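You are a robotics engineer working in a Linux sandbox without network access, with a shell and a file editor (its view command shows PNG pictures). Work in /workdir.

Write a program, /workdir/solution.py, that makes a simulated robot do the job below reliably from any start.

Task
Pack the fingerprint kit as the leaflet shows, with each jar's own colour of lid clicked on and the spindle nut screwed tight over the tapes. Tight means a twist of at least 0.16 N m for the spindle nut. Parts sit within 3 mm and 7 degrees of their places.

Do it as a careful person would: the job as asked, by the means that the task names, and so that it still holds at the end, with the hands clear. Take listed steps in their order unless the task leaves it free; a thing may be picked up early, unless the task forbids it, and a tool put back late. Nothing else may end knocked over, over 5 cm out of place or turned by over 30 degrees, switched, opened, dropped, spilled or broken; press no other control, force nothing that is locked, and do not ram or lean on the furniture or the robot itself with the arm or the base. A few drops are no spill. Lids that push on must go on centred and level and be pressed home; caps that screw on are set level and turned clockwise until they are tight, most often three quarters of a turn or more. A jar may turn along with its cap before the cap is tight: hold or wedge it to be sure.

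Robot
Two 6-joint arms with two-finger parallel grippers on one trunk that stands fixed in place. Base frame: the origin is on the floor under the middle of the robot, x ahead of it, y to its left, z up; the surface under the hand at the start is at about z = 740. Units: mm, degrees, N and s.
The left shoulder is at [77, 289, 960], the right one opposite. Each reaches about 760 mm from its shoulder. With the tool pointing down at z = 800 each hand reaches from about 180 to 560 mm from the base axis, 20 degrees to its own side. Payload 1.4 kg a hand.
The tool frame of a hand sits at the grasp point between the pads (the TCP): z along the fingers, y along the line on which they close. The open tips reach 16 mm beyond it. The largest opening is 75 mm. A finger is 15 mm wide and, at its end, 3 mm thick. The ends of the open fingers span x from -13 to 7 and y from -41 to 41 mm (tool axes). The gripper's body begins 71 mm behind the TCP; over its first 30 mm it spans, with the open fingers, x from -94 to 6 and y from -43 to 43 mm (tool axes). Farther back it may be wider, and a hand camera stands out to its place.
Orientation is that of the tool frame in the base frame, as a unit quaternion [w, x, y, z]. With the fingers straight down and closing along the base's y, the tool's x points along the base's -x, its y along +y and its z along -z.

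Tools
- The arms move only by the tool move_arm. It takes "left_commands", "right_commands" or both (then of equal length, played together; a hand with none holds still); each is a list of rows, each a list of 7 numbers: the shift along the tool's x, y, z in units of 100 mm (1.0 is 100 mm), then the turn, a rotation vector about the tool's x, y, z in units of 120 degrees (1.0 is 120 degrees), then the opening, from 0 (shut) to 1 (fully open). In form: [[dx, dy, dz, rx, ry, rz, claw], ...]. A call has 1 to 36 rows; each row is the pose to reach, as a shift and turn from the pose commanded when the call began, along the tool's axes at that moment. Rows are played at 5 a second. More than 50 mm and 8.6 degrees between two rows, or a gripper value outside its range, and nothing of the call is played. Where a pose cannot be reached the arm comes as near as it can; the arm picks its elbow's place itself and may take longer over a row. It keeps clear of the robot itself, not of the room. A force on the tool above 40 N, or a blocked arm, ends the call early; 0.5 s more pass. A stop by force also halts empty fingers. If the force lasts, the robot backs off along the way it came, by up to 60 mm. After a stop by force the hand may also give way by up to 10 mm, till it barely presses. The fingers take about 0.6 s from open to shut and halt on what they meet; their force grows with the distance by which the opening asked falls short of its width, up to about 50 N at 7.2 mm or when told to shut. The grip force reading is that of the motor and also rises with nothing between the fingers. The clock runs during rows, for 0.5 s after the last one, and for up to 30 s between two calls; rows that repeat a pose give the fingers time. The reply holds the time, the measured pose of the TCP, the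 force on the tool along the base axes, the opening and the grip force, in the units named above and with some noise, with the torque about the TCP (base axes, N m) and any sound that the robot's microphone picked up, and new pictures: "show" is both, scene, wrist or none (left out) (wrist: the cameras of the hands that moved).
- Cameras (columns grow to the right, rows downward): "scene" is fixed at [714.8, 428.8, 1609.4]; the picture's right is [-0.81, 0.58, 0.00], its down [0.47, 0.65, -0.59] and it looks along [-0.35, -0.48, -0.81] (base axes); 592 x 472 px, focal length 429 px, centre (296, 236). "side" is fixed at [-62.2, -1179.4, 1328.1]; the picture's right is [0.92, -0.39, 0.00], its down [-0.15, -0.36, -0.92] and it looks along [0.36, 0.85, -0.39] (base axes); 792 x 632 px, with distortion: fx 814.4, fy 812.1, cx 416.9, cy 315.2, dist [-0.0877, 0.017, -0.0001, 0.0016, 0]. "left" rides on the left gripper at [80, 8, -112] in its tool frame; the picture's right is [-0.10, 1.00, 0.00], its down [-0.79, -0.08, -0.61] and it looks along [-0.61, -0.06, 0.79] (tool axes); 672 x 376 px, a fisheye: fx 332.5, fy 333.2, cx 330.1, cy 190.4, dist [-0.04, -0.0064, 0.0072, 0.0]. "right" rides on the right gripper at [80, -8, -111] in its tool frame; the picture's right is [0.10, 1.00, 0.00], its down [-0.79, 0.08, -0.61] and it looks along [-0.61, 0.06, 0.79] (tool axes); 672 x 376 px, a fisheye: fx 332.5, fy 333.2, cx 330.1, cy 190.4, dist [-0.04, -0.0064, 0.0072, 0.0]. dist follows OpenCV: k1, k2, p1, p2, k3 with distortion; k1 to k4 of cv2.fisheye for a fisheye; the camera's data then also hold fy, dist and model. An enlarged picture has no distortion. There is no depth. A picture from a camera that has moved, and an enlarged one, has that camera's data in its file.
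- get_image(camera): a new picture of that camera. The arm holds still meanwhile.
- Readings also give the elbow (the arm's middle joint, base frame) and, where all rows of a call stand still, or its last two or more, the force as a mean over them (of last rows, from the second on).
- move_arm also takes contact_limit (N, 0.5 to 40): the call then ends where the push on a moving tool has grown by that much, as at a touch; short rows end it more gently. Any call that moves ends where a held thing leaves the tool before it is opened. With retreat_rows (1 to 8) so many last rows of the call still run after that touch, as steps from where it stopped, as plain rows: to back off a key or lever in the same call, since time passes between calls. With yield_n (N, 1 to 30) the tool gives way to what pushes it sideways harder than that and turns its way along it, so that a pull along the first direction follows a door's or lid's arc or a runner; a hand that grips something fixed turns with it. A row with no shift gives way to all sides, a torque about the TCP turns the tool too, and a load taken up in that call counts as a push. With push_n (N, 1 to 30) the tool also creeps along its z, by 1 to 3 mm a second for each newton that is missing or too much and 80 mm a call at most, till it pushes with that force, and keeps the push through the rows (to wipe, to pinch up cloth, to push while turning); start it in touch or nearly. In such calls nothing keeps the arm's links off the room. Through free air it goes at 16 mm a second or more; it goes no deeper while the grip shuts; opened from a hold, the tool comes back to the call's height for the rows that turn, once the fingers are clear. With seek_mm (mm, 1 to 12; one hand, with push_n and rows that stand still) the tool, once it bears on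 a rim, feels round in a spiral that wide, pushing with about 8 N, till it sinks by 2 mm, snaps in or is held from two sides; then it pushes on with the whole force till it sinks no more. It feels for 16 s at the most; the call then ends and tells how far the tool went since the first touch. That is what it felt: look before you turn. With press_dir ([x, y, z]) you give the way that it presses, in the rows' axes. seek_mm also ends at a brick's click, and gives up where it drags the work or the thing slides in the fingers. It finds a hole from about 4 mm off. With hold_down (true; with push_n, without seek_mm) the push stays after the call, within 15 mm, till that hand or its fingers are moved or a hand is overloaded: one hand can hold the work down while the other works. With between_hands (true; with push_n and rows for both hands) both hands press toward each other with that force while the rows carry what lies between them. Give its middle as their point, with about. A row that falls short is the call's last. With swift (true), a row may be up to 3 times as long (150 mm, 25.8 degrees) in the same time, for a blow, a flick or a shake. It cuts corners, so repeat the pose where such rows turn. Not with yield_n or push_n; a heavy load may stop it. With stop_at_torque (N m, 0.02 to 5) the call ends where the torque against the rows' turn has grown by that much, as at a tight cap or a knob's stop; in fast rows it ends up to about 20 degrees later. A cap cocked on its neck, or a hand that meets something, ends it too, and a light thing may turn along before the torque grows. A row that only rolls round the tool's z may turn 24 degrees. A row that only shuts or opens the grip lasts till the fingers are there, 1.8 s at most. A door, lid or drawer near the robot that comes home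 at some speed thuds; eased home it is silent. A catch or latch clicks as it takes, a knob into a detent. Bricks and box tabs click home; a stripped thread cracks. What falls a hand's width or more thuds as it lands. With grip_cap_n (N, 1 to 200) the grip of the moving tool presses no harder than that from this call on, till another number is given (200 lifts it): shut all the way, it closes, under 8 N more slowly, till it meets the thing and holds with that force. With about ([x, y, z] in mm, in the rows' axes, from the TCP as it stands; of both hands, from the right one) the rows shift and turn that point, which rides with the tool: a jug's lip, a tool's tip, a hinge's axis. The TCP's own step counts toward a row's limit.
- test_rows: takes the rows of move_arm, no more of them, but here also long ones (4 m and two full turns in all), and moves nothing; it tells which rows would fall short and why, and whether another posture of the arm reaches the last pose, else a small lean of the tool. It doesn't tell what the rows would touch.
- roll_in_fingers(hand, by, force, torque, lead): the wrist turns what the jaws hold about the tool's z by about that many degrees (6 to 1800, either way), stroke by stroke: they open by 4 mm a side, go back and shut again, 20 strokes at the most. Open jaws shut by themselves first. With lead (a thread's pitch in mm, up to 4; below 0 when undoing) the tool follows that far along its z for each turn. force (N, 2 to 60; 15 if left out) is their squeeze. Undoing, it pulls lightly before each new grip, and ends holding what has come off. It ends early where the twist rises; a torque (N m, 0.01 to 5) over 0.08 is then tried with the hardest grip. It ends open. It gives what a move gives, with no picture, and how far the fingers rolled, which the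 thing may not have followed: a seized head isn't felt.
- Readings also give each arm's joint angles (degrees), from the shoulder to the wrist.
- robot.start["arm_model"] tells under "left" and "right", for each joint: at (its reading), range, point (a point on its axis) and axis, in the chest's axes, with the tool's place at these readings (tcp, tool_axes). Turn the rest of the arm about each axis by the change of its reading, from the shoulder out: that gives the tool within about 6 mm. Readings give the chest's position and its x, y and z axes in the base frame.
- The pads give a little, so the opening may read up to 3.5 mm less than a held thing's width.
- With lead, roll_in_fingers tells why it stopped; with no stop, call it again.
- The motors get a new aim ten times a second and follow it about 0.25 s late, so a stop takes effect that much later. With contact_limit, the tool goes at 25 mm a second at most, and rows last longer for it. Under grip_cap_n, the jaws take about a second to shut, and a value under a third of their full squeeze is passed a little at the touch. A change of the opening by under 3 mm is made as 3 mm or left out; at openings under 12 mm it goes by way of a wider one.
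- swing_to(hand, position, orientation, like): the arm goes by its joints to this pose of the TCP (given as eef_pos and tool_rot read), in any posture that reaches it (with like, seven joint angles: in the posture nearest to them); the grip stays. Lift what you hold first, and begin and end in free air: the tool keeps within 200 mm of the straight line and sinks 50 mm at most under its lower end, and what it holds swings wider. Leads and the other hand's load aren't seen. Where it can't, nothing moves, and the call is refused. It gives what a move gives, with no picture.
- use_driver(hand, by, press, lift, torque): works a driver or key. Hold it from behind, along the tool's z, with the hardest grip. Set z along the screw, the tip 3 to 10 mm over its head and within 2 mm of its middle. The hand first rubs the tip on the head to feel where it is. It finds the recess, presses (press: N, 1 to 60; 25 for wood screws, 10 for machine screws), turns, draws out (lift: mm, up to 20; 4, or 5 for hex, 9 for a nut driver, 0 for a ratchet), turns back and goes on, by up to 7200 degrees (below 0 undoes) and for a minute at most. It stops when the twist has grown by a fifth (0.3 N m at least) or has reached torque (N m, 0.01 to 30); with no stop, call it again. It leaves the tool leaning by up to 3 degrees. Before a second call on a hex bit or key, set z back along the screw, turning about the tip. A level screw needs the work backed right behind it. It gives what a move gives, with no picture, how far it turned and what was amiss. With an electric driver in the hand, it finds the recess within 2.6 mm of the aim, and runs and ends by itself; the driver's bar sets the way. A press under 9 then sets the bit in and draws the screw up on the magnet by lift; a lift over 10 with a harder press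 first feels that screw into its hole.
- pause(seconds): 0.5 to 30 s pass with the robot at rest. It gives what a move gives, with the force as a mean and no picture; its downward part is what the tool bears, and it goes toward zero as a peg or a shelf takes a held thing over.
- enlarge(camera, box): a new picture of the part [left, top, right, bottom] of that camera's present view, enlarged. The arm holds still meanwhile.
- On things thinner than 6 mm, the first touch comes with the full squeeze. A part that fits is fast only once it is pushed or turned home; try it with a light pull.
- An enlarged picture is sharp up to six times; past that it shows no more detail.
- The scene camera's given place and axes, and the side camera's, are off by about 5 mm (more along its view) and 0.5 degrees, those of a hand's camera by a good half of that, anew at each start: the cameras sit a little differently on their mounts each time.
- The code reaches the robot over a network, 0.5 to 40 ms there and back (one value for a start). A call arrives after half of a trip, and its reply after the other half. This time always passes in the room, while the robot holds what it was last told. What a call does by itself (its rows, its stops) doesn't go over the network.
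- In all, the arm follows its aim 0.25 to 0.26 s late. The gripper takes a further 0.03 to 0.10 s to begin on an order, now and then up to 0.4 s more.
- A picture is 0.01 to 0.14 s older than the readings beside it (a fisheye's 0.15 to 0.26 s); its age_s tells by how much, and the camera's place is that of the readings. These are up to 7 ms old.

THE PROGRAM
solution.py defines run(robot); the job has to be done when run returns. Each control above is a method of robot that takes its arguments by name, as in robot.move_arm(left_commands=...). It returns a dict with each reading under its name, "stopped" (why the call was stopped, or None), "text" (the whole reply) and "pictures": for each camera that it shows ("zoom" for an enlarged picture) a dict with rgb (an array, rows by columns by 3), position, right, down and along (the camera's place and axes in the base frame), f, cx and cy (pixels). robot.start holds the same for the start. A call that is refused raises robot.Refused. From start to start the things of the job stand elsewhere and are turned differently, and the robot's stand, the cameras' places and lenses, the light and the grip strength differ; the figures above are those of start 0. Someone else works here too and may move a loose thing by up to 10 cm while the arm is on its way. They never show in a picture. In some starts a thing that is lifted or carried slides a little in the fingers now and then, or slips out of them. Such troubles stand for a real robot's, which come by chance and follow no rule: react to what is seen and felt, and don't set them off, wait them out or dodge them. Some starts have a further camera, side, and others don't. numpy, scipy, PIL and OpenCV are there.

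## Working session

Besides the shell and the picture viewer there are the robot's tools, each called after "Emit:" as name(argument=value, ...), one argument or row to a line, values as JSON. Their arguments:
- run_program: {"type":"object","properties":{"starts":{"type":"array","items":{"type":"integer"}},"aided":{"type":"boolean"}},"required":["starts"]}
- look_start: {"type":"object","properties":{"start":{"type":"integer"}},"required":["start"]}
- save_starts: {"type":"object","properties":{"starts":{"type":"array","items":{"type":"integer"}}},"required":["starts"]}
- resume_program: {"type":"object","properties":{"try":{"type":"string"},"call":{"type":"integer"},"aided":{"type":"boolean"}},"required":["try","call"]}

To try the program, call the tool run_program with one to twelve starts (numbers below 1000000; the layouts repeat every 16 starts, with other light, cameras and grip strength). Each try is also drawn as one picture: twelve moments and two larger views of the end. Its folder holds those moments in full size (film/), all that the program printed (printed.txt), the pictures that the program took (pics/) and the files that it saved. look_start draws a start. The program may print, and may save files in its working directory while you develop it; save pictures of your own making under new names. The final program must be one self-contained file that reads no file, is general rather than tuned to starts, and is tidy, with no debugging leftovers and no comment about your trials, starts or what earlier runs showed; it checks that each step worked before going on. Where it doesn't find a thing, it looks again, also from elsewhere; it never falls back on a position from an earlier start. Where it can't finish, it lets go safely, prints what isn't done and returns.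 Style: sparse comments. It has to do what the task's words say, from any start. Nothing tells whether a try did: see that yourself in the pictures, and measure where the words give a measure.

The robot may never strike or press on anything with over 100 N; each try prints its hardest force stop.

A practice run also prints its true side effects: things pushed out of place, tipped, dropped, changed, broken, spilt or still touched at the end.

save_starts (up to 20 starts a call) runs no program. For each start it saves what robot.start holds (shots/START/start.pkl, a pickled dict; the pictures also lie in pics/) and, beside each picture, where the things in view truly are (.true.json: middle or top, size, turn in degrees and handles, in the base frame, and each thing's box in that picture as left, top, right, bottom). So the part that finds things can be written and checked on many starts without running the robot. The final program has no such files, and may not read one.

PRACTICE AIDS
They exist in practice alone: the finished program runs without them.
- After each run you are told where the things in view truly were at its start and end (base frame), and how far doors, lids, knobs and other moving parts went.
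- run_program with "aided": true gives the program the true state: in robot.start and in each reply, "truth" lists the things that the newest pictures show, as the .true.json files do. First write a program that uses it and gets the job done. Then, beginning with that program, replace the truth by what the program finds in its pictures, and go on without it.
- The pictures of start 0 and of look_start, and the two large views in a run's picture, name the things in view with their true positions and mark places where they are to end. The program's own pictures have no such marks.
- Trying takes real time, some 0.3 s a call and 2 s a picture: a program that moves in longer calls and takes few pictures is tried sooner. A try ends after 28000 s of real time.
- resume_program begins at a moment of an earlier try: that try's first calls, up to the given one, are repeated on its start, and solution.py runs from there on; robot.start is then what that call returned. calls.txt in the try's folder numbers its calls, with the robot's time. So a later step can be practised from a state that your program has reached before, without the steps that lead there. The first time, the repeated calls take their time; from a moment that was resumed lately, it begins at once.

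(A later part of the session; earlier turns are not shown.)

```bash
cd /workdir && cat src/a_geom.py src/b_shapes.py
```

```text
"""Packs the fingerprint kit. Units are mm, degrees, N and s; poses are 4x4 matrices."""
import cv2
import numpy as np
from numpy.linalg import norm
from scipy.spatial.transform import Rotation

TABLE, DECK = 740.0, 772.0
SIDES = {'left': 1, 'right': -1}
X, Y, Z = np.eye(3)


class Failure(Exception):
    pass


# ---------------------------------------------------------------- geometry

def unit(v):
    return v / np.maximum(norm(v, axis=-1, keepdims=True), 1e-9)


def rotation(vector):
    v = np.radians(vector)
    angle = norm(v, axis=-1)[..., None, None]
    k = np.cross(np.eye(3), v[..., None, :])
    return np.eye(3) + np.sinc(angle / np.pi) * k + 0.5 * np.sinc(angle / (2 * np.pi)) ** 2 * (k @ k)


def pose(position=(0, 0, 0), turn=np.eye(3)):
    position = np.asarray(position, float)
    T = np.zeros(np.broadcast_shapes(position.shape[:-1], turn.shape[:-2]) + (4, 4))
    T[..., :3, :3], T[..., :3, 3], T[..., 3, 3] = turn, position, 1
    return T


def spin(axis, angle):
    return pose(turn=rotation(np.multiply.outer(angle, axis)))


def inverse(T):
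    back = np.swapaxes(T[..., :3, :3], -1, -2)
    return pose(-(back @ T[..., :3, 3:])[..., 0], back)


def from_twist(d):
    return pose(d[..., :3], rotation(d[..., 3:]))


def to_twist(T):
    turn = Rotation.from_matrix(T[..., :3, :3].reshape(-1, 3, 3)).as_rotvec(degrees=True)
    return np.concatenate([T[..., :3, 3], turn.reshape(T.shape[:-2] + (3,))], -1)


def apply(T, points):
    return points @ np.swapaxes(T[..., :3, :3], -1, -2) + T[..., None, :3, 3]


def raised(T, height):
    return pose(np.multiply.outer(height, Z)) @ T


def yaw_of(T):
    return np.degrees(np.arctan2(T[..., 1, 0], T[..., 0, 0]))


def lean_of(T):
    return np.degrees(np.arccos(np.clip(T[..., 2, 2], -1, 1)))


def wrap(angle, period=360):
    return (angle + period / 2) % period - period / 2


def circle(count):
    angle = (np.arange(count) + 0.5) * 2 * np.pi / count
    return np.stack([np.cos(angle), np.sin(angle), 0 * angle], -1)


def between(a, b, count):
    return np.add(a, np.multiply.outer((np.arange(count) + 0.5) / count, np.subtract(b, a)))


def grid(*axes):
    return np.stack(np.meshgrid(*axes, indexing='ij'), -1).reshape(-1, len(axes)).astype(float)


# ---------------------------------------------------------------- kinematics

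DOWN = pose(turn=np.diag([-1.0, 1.0, -1.0]))
JOINT_POINTS = np.array([(0, 0, 0), (20, 0, 0), (20, 0, 264), (265, 0, 324), (265, 0, 250), (265, 0, 250)], float)
JOINT_ZERO = np.array([0, 0, 90, 90, 90, 0], float)
JOINT_LOW = np.array([-110, -60, 22, -86, 15, -116], float)
JOINT_HIGH = np.array([110, 110, 165, 86, 165, 116], float)


def tool_pose(position, heading, pitch):
    """Fingers down, leaning towards the heading by the pitch, and closing along a level line."""
    return pose(position) @ spin(Z, heading) @ spin(-Y, pitch) @ DOWN


def shoulder(side):
    return np.array([60.0, 300.0 * side, 960.0])


def joint_axes(side):
    return np.array([-side * Z, Y, Y, Y, side * X, side * Z])


def links(side, q):
    """The frames of the six links, each at its joint, and that of the tool."""
    turns = rotation((q - JOINT_ZERO)[..., None] * joint_axes(side))
    frames, T = [], pose(shoulder(side))
    for i, offset in enumerate(np.diff(JOINT_POINTS, axis=0, prepend=0)):
        T = T @ pose(offset, turns[..., i, :, :])
        frames.append(T)
    return frames + [T @ pose([-44, 0, -166.3]) @ DOWN]


def forward(side, q):
    return links(side, q)[-1]


def jacobian(side, q):
    """Columns: the tool's shift and turn, in base axes, for one radian of each joint."""
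    *frames, tool = links(side, q)
    axes = np.array([T[:3, :3] @ axis for T, axis in zip(frames, joint_axes(side))])
    return np.vstack([np.cross(axes, tool[:3, 3] - np.array(frames)[:, :3, 3]).T, axes.T])


def backward(side, T):
    """Joint angles for tool poses; NaN where the arm is too short."""
    wrist = T[..., :3, 3] - 166.3 * T[..., :3, 2] - 44 * T[..., :3, 0] - shoulder(side)
    swing = np.arctan2(wrist[..., 1], wrist[..., 0])
    R = spin(-Z, np.degrees(swing)) @ T @ DOWN
    tip = np.arctan2(R[..., 0, 2], R[..., 2, 2])
    out = np.hypot(wrist[..., 0], wrist[..., 1]) - 20 + 74 * np.sin(tip)
    up = wrist[..., 2] + 74 * np.cos(tip)
    upper, lower = 264, np.hypot(245, 60)
    cosine = (out ** 2 + up ** 2 - upper ** 2 - lower ** 2) / (2 * upper * lower)
    bend = np.arccos(np.where(abs(cosine) <= 1, cosine, np.nan))
    q2 = np.arctan2(out, up) - np.arctan2(lower * np.sin(bend), upper + lower * np.cos(bend))
    q3 = bend + np.arctan2(60, 245)
    q5 = np.pi / 2 - side * np.arcsin(np.clip(R[..., 1, 2], -1, 1))
    q6 = side * np.arctan2(R[..., 1, 0], R[..., 1, 1])
    return np.degrees(np.stack([-side * swing, q2, q3, tip - q2 - q3 + np.pi, q5, q6], -1))


def slack(q):
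    """Degrees to the nearest joint limit; negative where the pose is out of reach."""
    return np.nan_to_num(np.minimum(q - JOINT_LOW, JOINT_HIGH - q).min(-1), nan=-99)


# ---------------------------------------------------------------- pictures

class Picture:
    def __init__(self, data):
        self.rgb = data['rgb']
        self.size = np.array(self.rgb.shape[1::-1])
        u, _, vt = np.linalg.svd(np.array([data['right'], data['down'], data['along']], float).T)
        self.nominal = pose(data['position'], u @ vt)
        self.focal = np.array([data['f'], data.get('fy', data['f'])], float)
        self.centre = np.array([data['cx'], data['cy']]) - 0.5
        self.fisheye = data.get('model') == 'fisheye'
        self.dist = np.resize(np.r_[data.get('dist', []), np.zeros(5)], 5)
        self.linear = cv2.GaussianBlur((self.rgb.astype(np.float32) / 100) ** 1.8, (0, 0), 0.7)

    def project(self, points):
        xy, depth, k = points[..., :2], points[..., 2:], self.dist
        if self.fisheye:
            angle = np.arctan2(norm(xy, axis=-1, keepdims=True), depth)
            m = unit(xy) * angle * np.polyval([k[3], k[2], k[1], k[0], 1], angle ** 2)
        else:
            m = np.clip(xy / np.maximum(depth, 1e-3), -3, 3)
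            r2 = np.minimum((m ** 2).sum(-1, keepdims=True), 1.5)
            skew = 2 * m * (m @ k[[3, 2]])[..., None] + r2 * k[[3, 2]]
            m = m * np.polyval([k[4], k[1], k[0], 1], r2) + skew
        return m * self.focal + self.centre

    def holds(self, pixels, margin=3):
        return ((pixels > margin) & (pixels < self.size - 1 - margin)).all(-1)


def sample(image, pixels):
    flat = pixels.reshape(-1, 2).astype(np.float32)
    rows = np.resize(flat, (len(flat) // 1024 + 1, 1024, 2))
    values = cv2.remap(image, rows, None, cv2.INTER_LINEAR, borderMode=cv2.BORDER_REPLICATE)
    return values.reshape((-1,) + image.shape[2:])[:len(flat)].reshape(pixels.shape[:-1] + image.shape[2:])
from a_geom import *
#MAIN


# ---------------------------------------------------------------- shapes

class Shape:
    """Edges for fitting to pictures, and upright boxes and cylinders for occlusion and collision."""

    def __init__(self):
        self.edges = np.zeros((0, 3, 3))  # point, tangent, direction towards the darker side (or zero)
        self.rods = np.zeros((0, 11))     # point on the axis, axis, free side (or zero), radius, taper
        self.solids = np.zeros((0, 7))    # centre, half sizes, round or not
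        self.cores = np.zeros((0, 7))

    def line(self, a, b, spacing=4, dark=(0, 0, 0)):
        points = between(a, b, int(norm(np.subtract(b, a)) / spacing) + 1)
        rows = np.stack(np.broadcast_arrays(points, unit(np.subtract(b, a, dtype=float)), dark), 1)
        self.edges = np.vstack([self.edges, rows])
        return self

    def ring(self, radius, z, at=(0, 0), dark=False):
        out = circle(int(12 + 1.4 * radius))
        rows = np.stack([radius * out + [*at, z], np.cross(Z, out), -out * dark], 1)
        self.edges = np.vstack([self.edges, rows])
        return self

    def rod(self, a, b, r0, r1, free=(0, 0, 0)):
        length = norm(np.subtract(b, a))
        ends = [[*end, *np.subtract(b, a) / length, *free, radius, (r1 - r0) / length] for end, radius in ((a, r0), (b, r1))]
        self.rods = np.vstack([self.rods, between(*ends, int(length / 3) + 1)])
        return self

    def solid(self, centre, half, is_round=False, core=None):
        self.solids = np.vstack([self.solids, [*centre, *half, is_round]])
        if core is not None:
            self.cores = np.vstack([self.cores, [*centre, *np.subtract(core, 0.3), is_round]])
        return self

    def lathe(self, profile, rings, at=(0, 0)):
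        for (r0, z0), (r1, z1) in zip(profile, profile[1:]):
            if z1 - z0 > 3:
                self.rod((*at, z0), (*at, z1), r0, r1)
            if z1 > z0:
                wide, slim, half = max(r0, r1), min(r0, r1), (z1 - z0) / 2
                self.solid((*at, z0 + half), (wide, wide, half), True, (slim, slim, half + 0.25))
        for radius, z in rings:
            self.ring(radius, z, at)
        return self

    def box(self, low, high, bevel=0.0, spacing=4):
        low, high = np.add(low, bevel), np.subtract(high, bevel)
        corners = grid(*zip(low, high))
        for i, j in grid(range(8), range(8)).astype(int):
            if i < j and (corners[i] != corners[j]).sum() == 1:
                step = 2 * unit(corners[j] - corners[i])
                if bevel:
                    free = unit(np.sign((corners[i] + corners[j] - low - high).round(3)))
                    self.rod(corners[i] + step, corners[j] - step, bevel, bevel, free)
                else:
                    self.line(corners[i] + step, corners[j] - step, spacing)
        half = (high - low) / 2
        return self.solid(low + half, half + bevel, core=half + 0.7 * bevel)

    def outline(self, eye):
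        centre, axis, free, radius, taper = np.hsplit(self.rods, [3, 6, 9, 10])
        along = ((eye - centre) * axis).sum(1, keepdims=True)
        across = eye - centre - along * axis
        cosine = (radius + taper * along) / np.maximum(norm(across, axis=1, keepdims=True), 1e-6)
        rows = [self.edges]
        for sign in (1, -1):
            out = cosine * unit(across) + sign * np.sqrt(np.maximum(1 - cosine ** 2, 0)) * np.cross(axis, unit(across))
            exists = (abs(cosine[:, 0]) < 1) & (((out - 0.7 * free) * free).sum(1) >= 0)
            rows.append(np.stack([centre + radius * out, axis + taper * out, 0 * out], 1)[exists])
        rows = np.vstack(rows)
        return rows[~Solids([(pose(), self.cores)]).hide(eye, rows[:, 0])]


class Solids:
    def __init__(self, groups):
        groups = [(T, rows) for T, rows in groups if len(rows)]
        self.frames = np.vstack([np.zeros((0, 4, 4))] + [T @ pose(rows[:, :3]) for T, rows in groups])
        rows = np.vstack([np.zeros((0, 7))] + [rows for _, rows in groups])
        self.half, self.is_round = rows[:, 3:6], rows[:, 6] > 0

    def hide(self, eye, points, margin=0.0):
        """Which points lie behind or inside a solid."""
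        frames = inverse(self.frames)
        start = apply(frames, eye[None])
        way = apply(frames, points) - start + 1e-9
        half = (self.half + [margin, margin, 0])[:, None]
        t0, t1 = (-half - start) / way, (half - start) / way
        near, far = np.minimum(t0, t1).max(-1), np.maximum(t0, t1).min(-1)
        a, b = (way[..., :2] ** 2).sum(-1), (way * start)[..., :2].sum(-1)
        root = np.sqrt(np.maximum(b * b - a * ((start[..., :2] ** 2).sum(-1) - half[..., 0] ** 2), 0))
        near = np.where(self.is_round[:, None], np.maximum(near, (-b - root) / a), near)
        far = np.where(self.is_round[:, None], np.minimum(far, (-b + root) / a), far)
        return ((near < far) & (near < 1) & (far > 0)).any(0)

    def distance(self, points, limit=60.0):
        flat = points.reshape(-1, 3)
        best = np.full(len(flat), limit)
        for T, half, is_round in zip(self.frames, self.half, self.is_round):
            near = np.flatnonzero((abs(flat - T[:3, 3]) < abs(T[:3, :3]) @ half + limit).all(1))
            local = abs((flat[near] - T[:3, 3]) @ T[:3, :3])
            if is_round:
                local[:, 0], local[:, 1] = np.hypot(local[:, 0], local[:, 1]), -1e3
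            gap = local - half
            best[near] = np.minimum(best[near], norm(np.maximum(gap, 0), axis=1) + np.minimum(gap.max(1), 0))
        return best.reshape(points.shape[:-1])


def caddy_shape():
    shape = Shape().box((-170, -80, TABLE - DECK), (170, 80, 0), spacing=7)
    shape.edges = shape.edges[shape.edges[:, 0, 2] > TABLE - DECK + 1]
    for x, radius in ((-140, 6.75), (-98, 6.75), (-56, 6.75), (-5, 12.75), (53, 19.75)):
        shape.ring(radius, 0, (x, 42), dark=True)
    shape.ring(27, 0, (-125, -40), dark=True).ring(27, 0, (-60, -40)).ring(27, 0, (5, -40))
    shape.ring(22.8, 0, (-60, -40), dark=True)
    for x, sign in grid((66, 104, 142), (1, -1)):
        shape.line((x + sign * 8.75, -67, 0), (x + sign * 8.75, -13, 0), dark=-sign * X)
        shape.line((x - 7, sign * 28.75 - 40, 0), (x + 7, sign * 28.75 - 40, 0), dark=-sign * Y)
    return shape.lathe([(12, 0), (12, 49), (9, 52), (3, 52), (3, 63), (2, 64)], [(12, 49), (9, 52), (2, 64)], (125, 42))


def finger_shape(opening):
    outer = [(6.5, 2.5, 13.3), (6.9, 3.6, 5.9), (6.7, 5.2, -3.2), (7.1, 6.8, -13), (7.7, 8.9, -19.5), (7.8, 12.5, -28.4),
             (8.2, 19.7, -46.4)]
    inner = [(-1.8, 0, 15.8), (-4.7, -0.2, 14.8), (-12.3, -0.2, 7), (-17.7, -0.1, 0.9), (-27, 0.4, -9.6), (-41.3, 1.4, -25.7)]
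    slices = [(-8, 3, 11, 16), (-15, 4, 4, 11), (-24, 5.5, -6, 4), (-37, 9, -20, -6), (-55, 16, -38, -20), (-94, 23, -71, -38)]
    shape = Shape().solid((-42, 0, -86), (52, 45, 15))
    for sign in (1, -1):
        for line in (outer, inner) if opening > 30 else (outer,):
            points = np.add(line, opening / 2 * Y) * [1, sign, 1]
                shape.line(a, b, 2.5)
        for back, thick, low, high in slices:
            centre = ((back + 7.5) / 2, sign * (opening + thick) / 2, (low + high) / 2)
            shape.solid(centre, ((7.5 - back) / 2, thick / 2, (high - low) / 2))
    return shape


CADDY = caddy_shape()
JAR = Shape().lathe([(21, 0), (21, 36), (18, 36), (18, 45), (17, 46)], [(21, 1.5), (21, 36), (18, 45), (15.9, 46)])
LID = Shape().lathe([(22.4, 0), (22.4, 13), (21, 15)], [(22.4, 0), (21, 15)])
CARD = Shape().box((-8, -28, 0), (8, 28, 66), bevel=1.3)
TAPE = Shape().lathe([(27, 0), (27, 24)], [(27, 0), (27, 24), (14.7, 24), (12.9, 24)])
NUT = Shape().lathe([(18, 0), (18, 16), (16, 18)], [(18, 0), (16, 18)])
TORCH = Shape().lathe([(11.9, 0), (11.9, 62), (14.4, 68), (14.4, 86)], [(11.9, 1), (14.4, 86), (12, 86)])
LOUPE = Shape().lathe([(19, 0), (19, 26), (16, 29), (16, 44)], [(19, 1.4), (19, 26), (16, 44), (12.9, 44)])
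BRUSH = Shape().lathe([(6, 0), (6, 82), (6.5, 82), (6.5, 98), (7, 98), (9.5, 113), (12, 128), (12, 128.2), (8, 134)],
                      [(6, 1), (6.5, 82), (7, 98), (12, 128), (8, 134)])
WAND = Shape().lathe([(6, 0), (6, 82), (7.9, 82), (7.9, 101), (7, 102)], [(6, 1), (7.9, 82), (7, 102)])
BRUSH_RACK = Shape().box((-80, -25, 0), (80, 25, 26))
CARD_RACK = Shape().box((-75, -40, 0), (75, 40, 22))
```

```bash
cd /workdir && cat src/c_track.py src/d_arm.py src/e_world.py exp.py
```

```text
from b_shapes import *
#MAIN


# ---------------------------------------------------------------- fitting shapes to pictures

STEP = 1e-3
NUDGES = from_twist(np.vstack([np.zeros(6), STEP * np.eye(6)]))


def image_edges(picture, T, rows):
    """Pixels of the edge points and their normals, which point to the darker side where that is known."""
    points = rows[:, 0]
    pixels, ahead, aside = picture.project(apply(T, np.stack([points, points + 0.1 * rows[:, 1], points + 0.1 * rows[:, 2]])))
    normals = unit(ahead - pixels)[:, ::-1] * [-1, 1]
    return pixels, np.where(((aside - pixels) * normals).sum(1, keepdims=True) < 0, -normals, normals)


def pixel_rates(picture, T, points):
    pixels = picture.project(apply(T @ NUDGES, points))
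    return np.moveaxis(pixels[1:] - pixels[0], 0, -1) / STEP


def contrast(before, after, darkens):
    step = before - after
    size = np.where(darkens, np.maximum(step.mean(-1), 0), norm(step, axis=-1) / 1.7)
    return size, ((before + after).mean(-1) / 2 + 0.03) ** -0.6


def find_edges(picture, pixels, normals, darkens, reach):
    """Offsets along the normals to the likeliest edges, and how strong those are."""
    offsets = np.arange(-np.ceil(reach) - 1.5, np.ceil(reach) + 1.6, 0.5)
    line = pixels[:, None] + normals[:, None] * offsets[:, None]
    aside = 1.5 * (normals[:, None, ::-1] * [-1, 1])
    values = sample(picture.linear, np.stack([line - aside, line, line + aside])).mean(0)
    size, gain = contrast(values[:, :-4], values[:, 4:], darkens[:, None])
    offsets = offsets[3:-3]
    peak = (size[:, 1:-1] >= size[:, 2:]) & (size[:, 1:-1] > size[:, :-2])
    strength = np.where(peak, (size * gain)[:, 1:-1], 0)
    j = (np.sqrt(strength) * np.exp(-(offsets / reach) ** 2)).argmax(1)
    i = np.arange(len(j))
    a, b, c = size[i, j], size[i, j + 1], size[i, j + 2]
    return offsets[j] + np.clip(0.25 * (a - c) / np.minimum(a - 2 * b + c, -1e-9), -0.5, 0.5), strength[i, j]


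def best_shift(picture, pixels, normals, darkens, spread):
    """The shift in the picture, within the given covariance, that lays most edge points on edges."""
    reach = np.minimum(3.5 * np.sqrt(np.diag(spread)), 200) + 1
    step = max(1.0, np.sqrt(reach.prod()) / 14)
    shift, score = np.zeros(2), 0
    image = picture.linear if step < 2.5 else cv2.GaussianBlur(picture.linear, (0, 0), step / 2.5)
    for step, reach, image in ((step, reach, image), (max(1.0, step / 3), np.full(2, step), picture.linear)):
        shifts = shift + grid(*[step * np.arange(-n, n + 1) for n in (reach / step).astype(int)])
        spots = pixels + shifts[:, None]
        size, gain = contrast(*sample(image, np.stack([spots - step * normals, spots + step * normals])), darkens)
        scores = (np.minimum(size * gain, 0.35) / 0.35 * picture.holds(spots)).mean(1)
        scores -= 0.006 * (shifts @ np.linalg.inv(spread + np.eye(2)) * shifts).sum(1)
        shift, score = shifts[scores.argmax()], scores.max()
    return shift, score


class Fit:
    """The pose of a shape in a picture, starting from a guess with a known covariance in the shape's frame."""

    FAINT = 0.05

    def __init__(self, picture, shape, guess, spread, others):
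        self.picture, self.shape, self.guess, self.others = picture, shape, guess, others
        self.spread = spread + 1e-8 * np.eye(6)
        self.pose, self.count, self.share, self.surprise = guess, 0, 0.0, 0.0
        rows = self.visible(guess)
        self.shown = len(rows) / max(1, len(shape.outline(inverse(guess)[:3, 3])))
        if len(rows) >= 12:
            self.refine(self.search(rows[::len(rows) // 120 + 1]))

    def visible(self, T):
        rows = self.shape.outline(inverse(T)[:3, 3])
        points = apply(T, rows[:, 0])
        keep = self.picture.holds(self.picture.project(points)) & (points[:, 2] > 20)
        return rows[keep][~self.others.hide(np.zeros(3), points[keep], 1.5)]

    def search(self, rows):
        rates = pixel_rates(self.picture, self.guess, rows[:, 0])
        mean_rate = rates.mean(0)
        shift_spread = mean_rate @ self.spread @ mean_rate.T
        gain = self.spread @ mean_rate.T @ np.linalg.inv(shift_spread + 0.01 * np.eye(2))
        rest = self.spread - gain @ mean_rate @ self.spread
        warp = np.sqrt(np.einsum('nai,ij,naj', rates, rest, rates) / len(rows))
        draws = np.random.default_rng(0).multivariate_normal(np.zeros(6), rest, int(min(40, warp ** 2 / 2)) + 1, check_valid='ignore')
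        draws[0] = 0
        found = []
        for draw in draws:
            edges = image_edges(self.picture, self.guess @ from_twist(draw), rows)
            shift, score = best_shift(self.picture, *edges, rows[:, 2].any(1), shift_spread)
            found.append((score, draw, edges[0] + shift))
        _, state, target = max(found, key=lambda item: item[0])
        for _ in range(2):
            state = state + gain @ (target - image_edges(self.picture, self.guess @ from_twist(state), rows)[0]).mean(0)
        self.reach = np.clip(2 + 1.5 * warp, 3, 12)
        return state

    def refine(self, state):
        prior = np.linalg.inv(self.spread)
        for reach in np.geomspace(self.reach, 2, 3 + int(self.reach / 3)):
            T = self.guess @ from_twist(state)
            rows = self.visible(T)
            if len(rows) < 12:
                return
            pixels, normals = image_edges(self.picture, T, rows)
            offsets, strength = find_edges(self.picture, pixels, normals, rows[:, 2].any(1), reach)
            rates = np.einsum('na,nai->ni', normals, pixel_rates(self.picture, T, rows[:, 0]))
            noise = np.hypot(0.25, 0.1 * norm(rates[:, :3], axis=1))
            trust = np.clip(strength / self.FAINT - 0.7, 0, 1) * min(1, 40 / len(rows)) / noise ** 2
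            step = np.zeros(6)
            for scale in (reach / 2, reach / 3, reach / 4, reach / 4):
                weights = trust / (1 + ((offsets - rates @ step) / np.maximum(scale, 1.3 * noise)) ** 2) ** 1.5
                self.information = rates.T @ (weights[:, None] * rates)
                step = np.linalg.solve(self.information + prior, rates.T @ (weights * offsets) - prior @ state)
            state = to_twist(from_twist(state) @ from_twist(step))
        misses = offsets - rates @ step
        self.pose, self.pull = self.guess @ from_twist(state), rates.T @ (weights * misses)
        self.rows, self.hits = rows, (abs(misses) < 2.5 * noise) & (strength > self.FAINT)
        self.count, self.share = self.hits.sum(), self.hits.mean()
        self.surprise = np.sqrt(state @ prior @ state)
        self.target, self.normals, self.strength = pixels + normals * offsets[:, None], normals, strength


class Belief:
    """One Gaussian over the errors of the arms and cameras and the poses of all things."""

    def __init__(self):
        self.mean, self.cov = np.zeros(0), np.zeros((0, 0))

    def add(self, sigma):
        block = slice(len(self.mean), len(self.mean) + len(sigma))
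        self.mean, self.cov = np.pad(self.mean, (0, len(sigma))), np.pad(self.cov, (0, len(sigma)))
        self.fade(block, 0, sigma)
        return block

    def fade(self, block, keep, sigma):
        keep = np.broadcast_to(keep, len(sigma))
        self.mean[block] *= keep
        self.cov[block] *= keep[:, None]
        self.cov[:, block] *= keep
        self.cov[block, block] += np.diag((1 - keep ** 2) * np.square(sigma))

    def loosen(self, block, sigma):
        self.cov[block, block] += np.diag(np.square(sigma))

    def linearise(self, function, origin=None):
        poses = function(self.mean + np.vstack([0 * self.mean, STEP * np.eye(len(self.mean))]))
        twists = to_twist(inverse(poses[0] if origin is None else origin) @ poses)
        return poses[0], twists[0], (twists[1:] - twists[0]).T / STEP

    def predict(self, function):
        T, _, rates = self.linearise(function)
        return T, rates @ self.cov @ rates.T

    def update(self, function, seen, information, pull=np.zeros(6)):
        start = self.mean
        for _ in range(5):
            _, miss, rates = self.linearise(function, seen)
            gain = self.cov @ rates.T @ np.linalg.inv(np.eye(6) + information @ rates @ self.cov @ rates.T)
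            before, self.mean = self.mean, start + gain @ (pull - information @ (miss + rates @ (start - self.mean)))
            if abs(rates @ (self.mean - before)).max() < 0.5:
                break
        self.cov = self.cov - gain @ information @ rates @ self.cov
        self.cov = (self.cov + self.cov.T) / 2
from c_track import *
#MAIN


# ---------------------------------------------------------------- the arms

FRICTION = np.array([0.08, 0.35, 0.3, 0.6, 0.45, 0.42])
WANDER = np.array([0.06, 0.08, 0.08, 0.12, 0.12, 0.12])
PARKED = np.array([-35, -35, 115, 70, 90, 0], float)
OPEN = 75.0


def ease(count):
    t = np.arange(1, count + 1) / count
    return t * t * (3 - 2 * t)


class Arm:
    """Moves one arm, and learns how its true pose differs from what its motors read."""

    def __init__(self, robot, belief, name):
        self.robot, self.belief, self.name, self.side = robot, belief, name, SIDES[name]
        self.errors = belief.add(np.repeat([3.5, 0.12, 0.3, 1.0, 1.0], 6))
        self.wander = belief.add(WANDER)
        self.base = belief.add([4, 4, 4, 0.7, 0.7, 0.7])
        self.mount = belief.add([3, 3, 3, 0.3, 0.3, 0.3])
        self.lens = np.array([80, 8 * self.side, -112.0])
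        self.leads = np.array([-FRICTION, FRICTION])
        self.play, self.q, self.opening, self.load = np.zeros(6), None, OPEN, None
        self.read(robot.start)
        self.command, self.synced = forward(self.side, self.q), False

    def read(self, reply, path=()):
        get = lambda key: np.array(reply[f'{self.name}_{key}'])
        q = get('joint angles')[[0, 1, 3, 4, 5, 6]]
        T, turn = forward(self.side, q), Rotation.from_quat(np.roll(get('tool_rot'), -1))
        miss = np.r_[get('eef_pos') - T[:3, 3], (turn * Rotation.from_matrix(T[:3, :3].T)).as_rotvec(degrees=True)]
        rates = jacobian(self.side, q) * np.repeat([np.pi / 180, 1], 3)[:, None]
        q = q + np.linalg.solve(rates.T @ rates + np.eye(6), rates.T @ miss)
        if self.q is not None:
            steps = np.diff(np.vstack([self.q, *path, q]), axis=0)
            for step in steps:
                self.play = np.clip(self.play + step / 0.15, -1, 1)
            self.belief.fade(self.wander, np.exp(-abs(steps).sum(0) / 10 - abs(steps).sum() / 100), WANDER)
        self.q, self.width = q, float(get('gripper_width'))
        self.force, self.torque = get('force'), get('ft_torque')

    def offsets(self, x, q):
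        *frames, tool = links(self.side, q)
        reach = np.hypot(*np.moveaxis(np.array(frames + [tool])[..., :2, 3] - shoulder(self.side)[:2], -1, 0))
        hand = (reach[4] + reach[6]) / 2
        weight = np.stack([0 * hand, 11 * reach[2] + 9 * reach[3] + 13 * hand - 33 * reach[1],
                           9 * (reach[3] - reach[2]) + 13 * (hand - reach[2]), 12 * (hand - reach[3]),
                           700 * np.cos(np.radians(q[..., 4])), 0 * hand], -1) / 1000
        angle = np.radians(q - [0, 30, 90, 50, 90, 0])
        features = np.stack(np.broadcast_arrays(1, self.play, weight, np.sin(angle), np.cos(angle) - 1), -2)
        return (features * x[..., self.errors].reshape(x.shape[:-1] + (5, 6))).sum(-2) + x[..., self.wander]

    def footing(self, x):
        return pose(shoulder(self.side)) @ from_twist(x[..., self.base]) @ pose(-shoulder(self.side))

    def locate(self, x, q=None):
        q = self.q if q is None else q
        return self.footing(x) @ forward(self.side, q + self.offsets(x, q))

    def camera(self, x, picture):
        mount = pose(self.lens) @ from_twist(x[..., self.mount]) @ pose(-self.lens)
        return self.locate(x) @ mount @ inverse(forward(self.side, self.q)) @ picture.nominal

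    @property
    def pose(self):
        return self.locate(self.belief.mean)

    def solve(self, T):
        """The readings at which the tool truly has these poses."""
        x = self.belief.mean
        q = true = backward(self.side, inverse(self.footing(x)) @ T)
        for _ in range(3):
            q = true - self.offsets(x, q)
        return q

    def send(self, path, opening=None, hold=0, **options):
        """Plays one row for each set of joint angles; returns the last reply."""
        self.opening = self.opening if opening is None else float(np.clip(opening, 0, OPEN))
        path = np.vstack([path] + [path[-1]] * hold)
        if not np.isfinite(path).all():
            raise Failure('a pose is out of reach')
        for part in np.array_split(path, (len(path) + 35) // 36):
            poses = forward(self.side, part)
            rows = np.c_[to_twist(inverse(self.command) @ poses) / np.repeat([100, 120], 3), np.full(len(part), self.opening / OPEN)]
            reply = self.robot.move_arm(**{f'{self.name}_commands': rows.tolist()}, **options)
            if reply['stopped']:
                self.read(reply)
                line = np.vstack([between(a, b, 20) for a, b in zip([self.aim, *part], part)])
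                poses = forward(self.side, line)
                self.command = poses[norm(poses[:, :3, 3] - reply[f'{self.name}_eef_pos'], axis=1).argmin()]
                self.synced = False
                break
            self.read(reply, part[:-hold - 3])
            self.command = poses[-1]
        return reply

    @property
    def aim(self):
        return backward(self.side, self.command)

    def sync(self):
        """Makes the commanded pose known again after a stop; only for use in free air."""
        if not self.synced:
            self.command = forward(self.side, self.q)
            quaternion = np.roll(Rotation.from_matrix(self.command[:3, :3]).as_quat(), 1)
            self.read(self.robot.swing_to(hand=self.name, position=self.command[:3, 3].tolist(), orientation=quaternion.tolist()))
            self.synced = True

    def follow(self, path, speed=1.0, **options):
        """Runs through joint angles, easing in and out, and leading each joint by its friction at the end."""
        path = np.vstack([self.aim, path])
        path = np.vstack([np.linspace(a, b, 8, endpoint=False) for a, b in zip(path, path[1:])] + [path[-1]])
        poses = forward(self.side, path)
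        steps = to_twist(inverse(poses[:-1]) @ poses[1:])
        cost = np.maximum(norm(steps[:, :3], axis=1) / 44, norm(steps[:, 3:], axis=1) / 7.6) / speed + 1e-6
        clock = np.r_[0, np.cumsum(cost)]
        count = int(clock[-1]) + 4
        pace = np.cumsum(np.minimum(1, 0.4 * np.minimum(np.arange(count) + 1, count - np.arange(count))))
        rows = np.array([np.interp(pace / pace[-1] * clock[-1], clock, joint) for joint in path.T]).T
        rows[-1] += self.lead(rows[-1] - rows[-3])
        return self.send(rows, **options)

    def lead(self, change):
        share = np.clip(change / 0.06, -1, 1)
        return self.leads.mean(0) + share * (self.leads[1] - self.leads[0]) / 2

    def creep(self, T, rows=3, **options):
        """A short, exact move, which also learns how far each joint trails its command."""
        goal, start = self.solve(T), self.q
        change = goal - start
        reply = self.send(start + self.lead(change) + np.outer(np.arange(1, rows + 1) / rows, change), **{'hold': 1, **options})
        if not reply['stopped']:
            for j in np.flatnonzero(abs(change) > 0.06):
                self.leads[int(change[j] > 0), j] += 0.4 * np.clip(goal[j] - self.q[j], -0.4, 0.4)
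        return reply
from d_arm import *
#MAIN


# ---------------------------------------------------------------- things and views

class Thing:
    def __init__(self, belief, name, shape):
        self.belief, self.name, self.shape = belief, name, shape
        self.block = belief.add(np.ones(6))
        self.base = self.parent = None

    def put(self, T, sigma, parent=None):
        self.base, self.parent = T if parent is None else inverse(parent.pose) @ T, parent
        self.belief.fade(self.block, 0, sigma)

    def locate(self, x):
        T = self.base @ from_twist(x[..., self.block])
        return T if self.parent is None else self.parent.locate(x) @ T

    @property
    def pose(self):
        return self.locate(self.belief.mean)


class FixedCamera:
    def __init__(self, belief, name, picture):
        self.name, self.picture = name, picture
        self.block = belief.add([7, 7, 7, 0.5, 0.5, 0.5])

    def camera(self, x, picture):
        place = picture.nominal[:3, 3]
        return pose(place) @ from_twist(x[..., self.block]) @ pose(-place) @ picture.nominal
from e_world import *
#MAIN
import pickle,time
np.set_printoptions(suppress=True,precision=2,linewidth=200)
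SURVEY=((250,330,965,0,0),(290,130,965,-20,0),(330,30,940,-45,30),(370,90,935,-110,-15),(430,170,945,60,0),(480,320,945,0,8),(420,450,945,-75,0),(280,480,965,10,0))
def run(robot):
    B=Belief();arms={n:Arm(robot,B,n) for n in SIDES};t=robot.start['truth'][0];views=[]
    caddy=Thing(B,'caddy',CADDY);caddy.put(pose([*t['centre'][:2],DECK])@spin(Z,t['yaw']),[.5,.5,.01,.01,.01,.3])
    def fit(src,data,tag):
        t0=time.process_time();p=Picture(data);rel=lambda x:inverse(src.camera(x,p))@caddy.locate(x);G,S=B.predict(rel)
        C=inverse(src.camera(B.mean,p));oth=Solids([(C@src.pose,finger_shape(src.width).solids)] if isinstance(src,Arm) else [])
        f=Fit(p,CADDY,G,S,oth);ok=f.share>.5 and f.count>80
        if ok: B.update(rel,f.pose,f.information,f.pull)
        s='%s %s share %.2f n %d surprise %.1f d %s'%(src.name,tag,f.share,f.count,f.surprise,to_twist(inverse(G)@f.pose))
        if isinstance(src,Arm) and tag=='cal':
            rel=lambda x:inverse(src.camera(x,p))@src.locate(x);G,S=B.predict(rel);f=Fit(p,finger_shape(src.width),G,S,Solids([]))
            if f.share>.6: B.update(rel,f.pose,f.information*.3,f.pull*.3)
            s+=' fing %.2f %s'%(f.share,B.mean[src.mount])
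        print(s,'%.1fs'%(time.process_time()-t0),file=log)
        views.append(dict(src=src.name,tag=tag,data=data,T=src.camera(B.mean,p),width=getattr(src,'width',0),tool=getattr(src,'pose',None),q=getattr(src,'q',None)))
    def look(a,tag):
        r=robot.get_image(camera=a.name);fit(a,r['pictures'][a.name],tag)
    log=open('log.txt','w')
    for a in arms.values(): fit(a,robot.start['pictures'][a.name],'start');a.sync();a.follow([PARKED])
    for n in ('scene','side'):
        if n not in robot.start['pictures']: continue
        d=robot.get_image(camera=n)['pictures'][n];p=Picture(d);c=FixedCamera(B,n,p);fit(c,d,'full')
        for P,s in (([*t['centre'][:2],DECK],480),([420,280,760],640),([420,-280,760],640),([720,0,860],560)):
            L=apply(inverse(p.nominal),np.array([P],float));u=p.project(L)[0];h=s/2*p.focal[0]/norm(L);lo=np.maximum(u-h,0);hi=np.minimum(u+h,p.size)
            if (hi-lo).min()>40: fit(c,robot.enlarge(camera=n,box=[int(v) for v in (*lo,*hi)])['pictures']['zoom'],'zoom')
    for a in arms.values():
        s=a.side
        for x,y,z,hd,pi in SURVEY:
            q=np.clip(a.solve(tool_pose([x,y*s,z],hd*s,pi)),JOINT_LOW,JOINT_HIGH)
            a.follow([q],hold=2);look(a,'cal')
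        a.follow([PARKED])
    pickle.dump(dict(views=views,truth=robot.start['truth']),open('survey.pkl','wb'));log.close()
```

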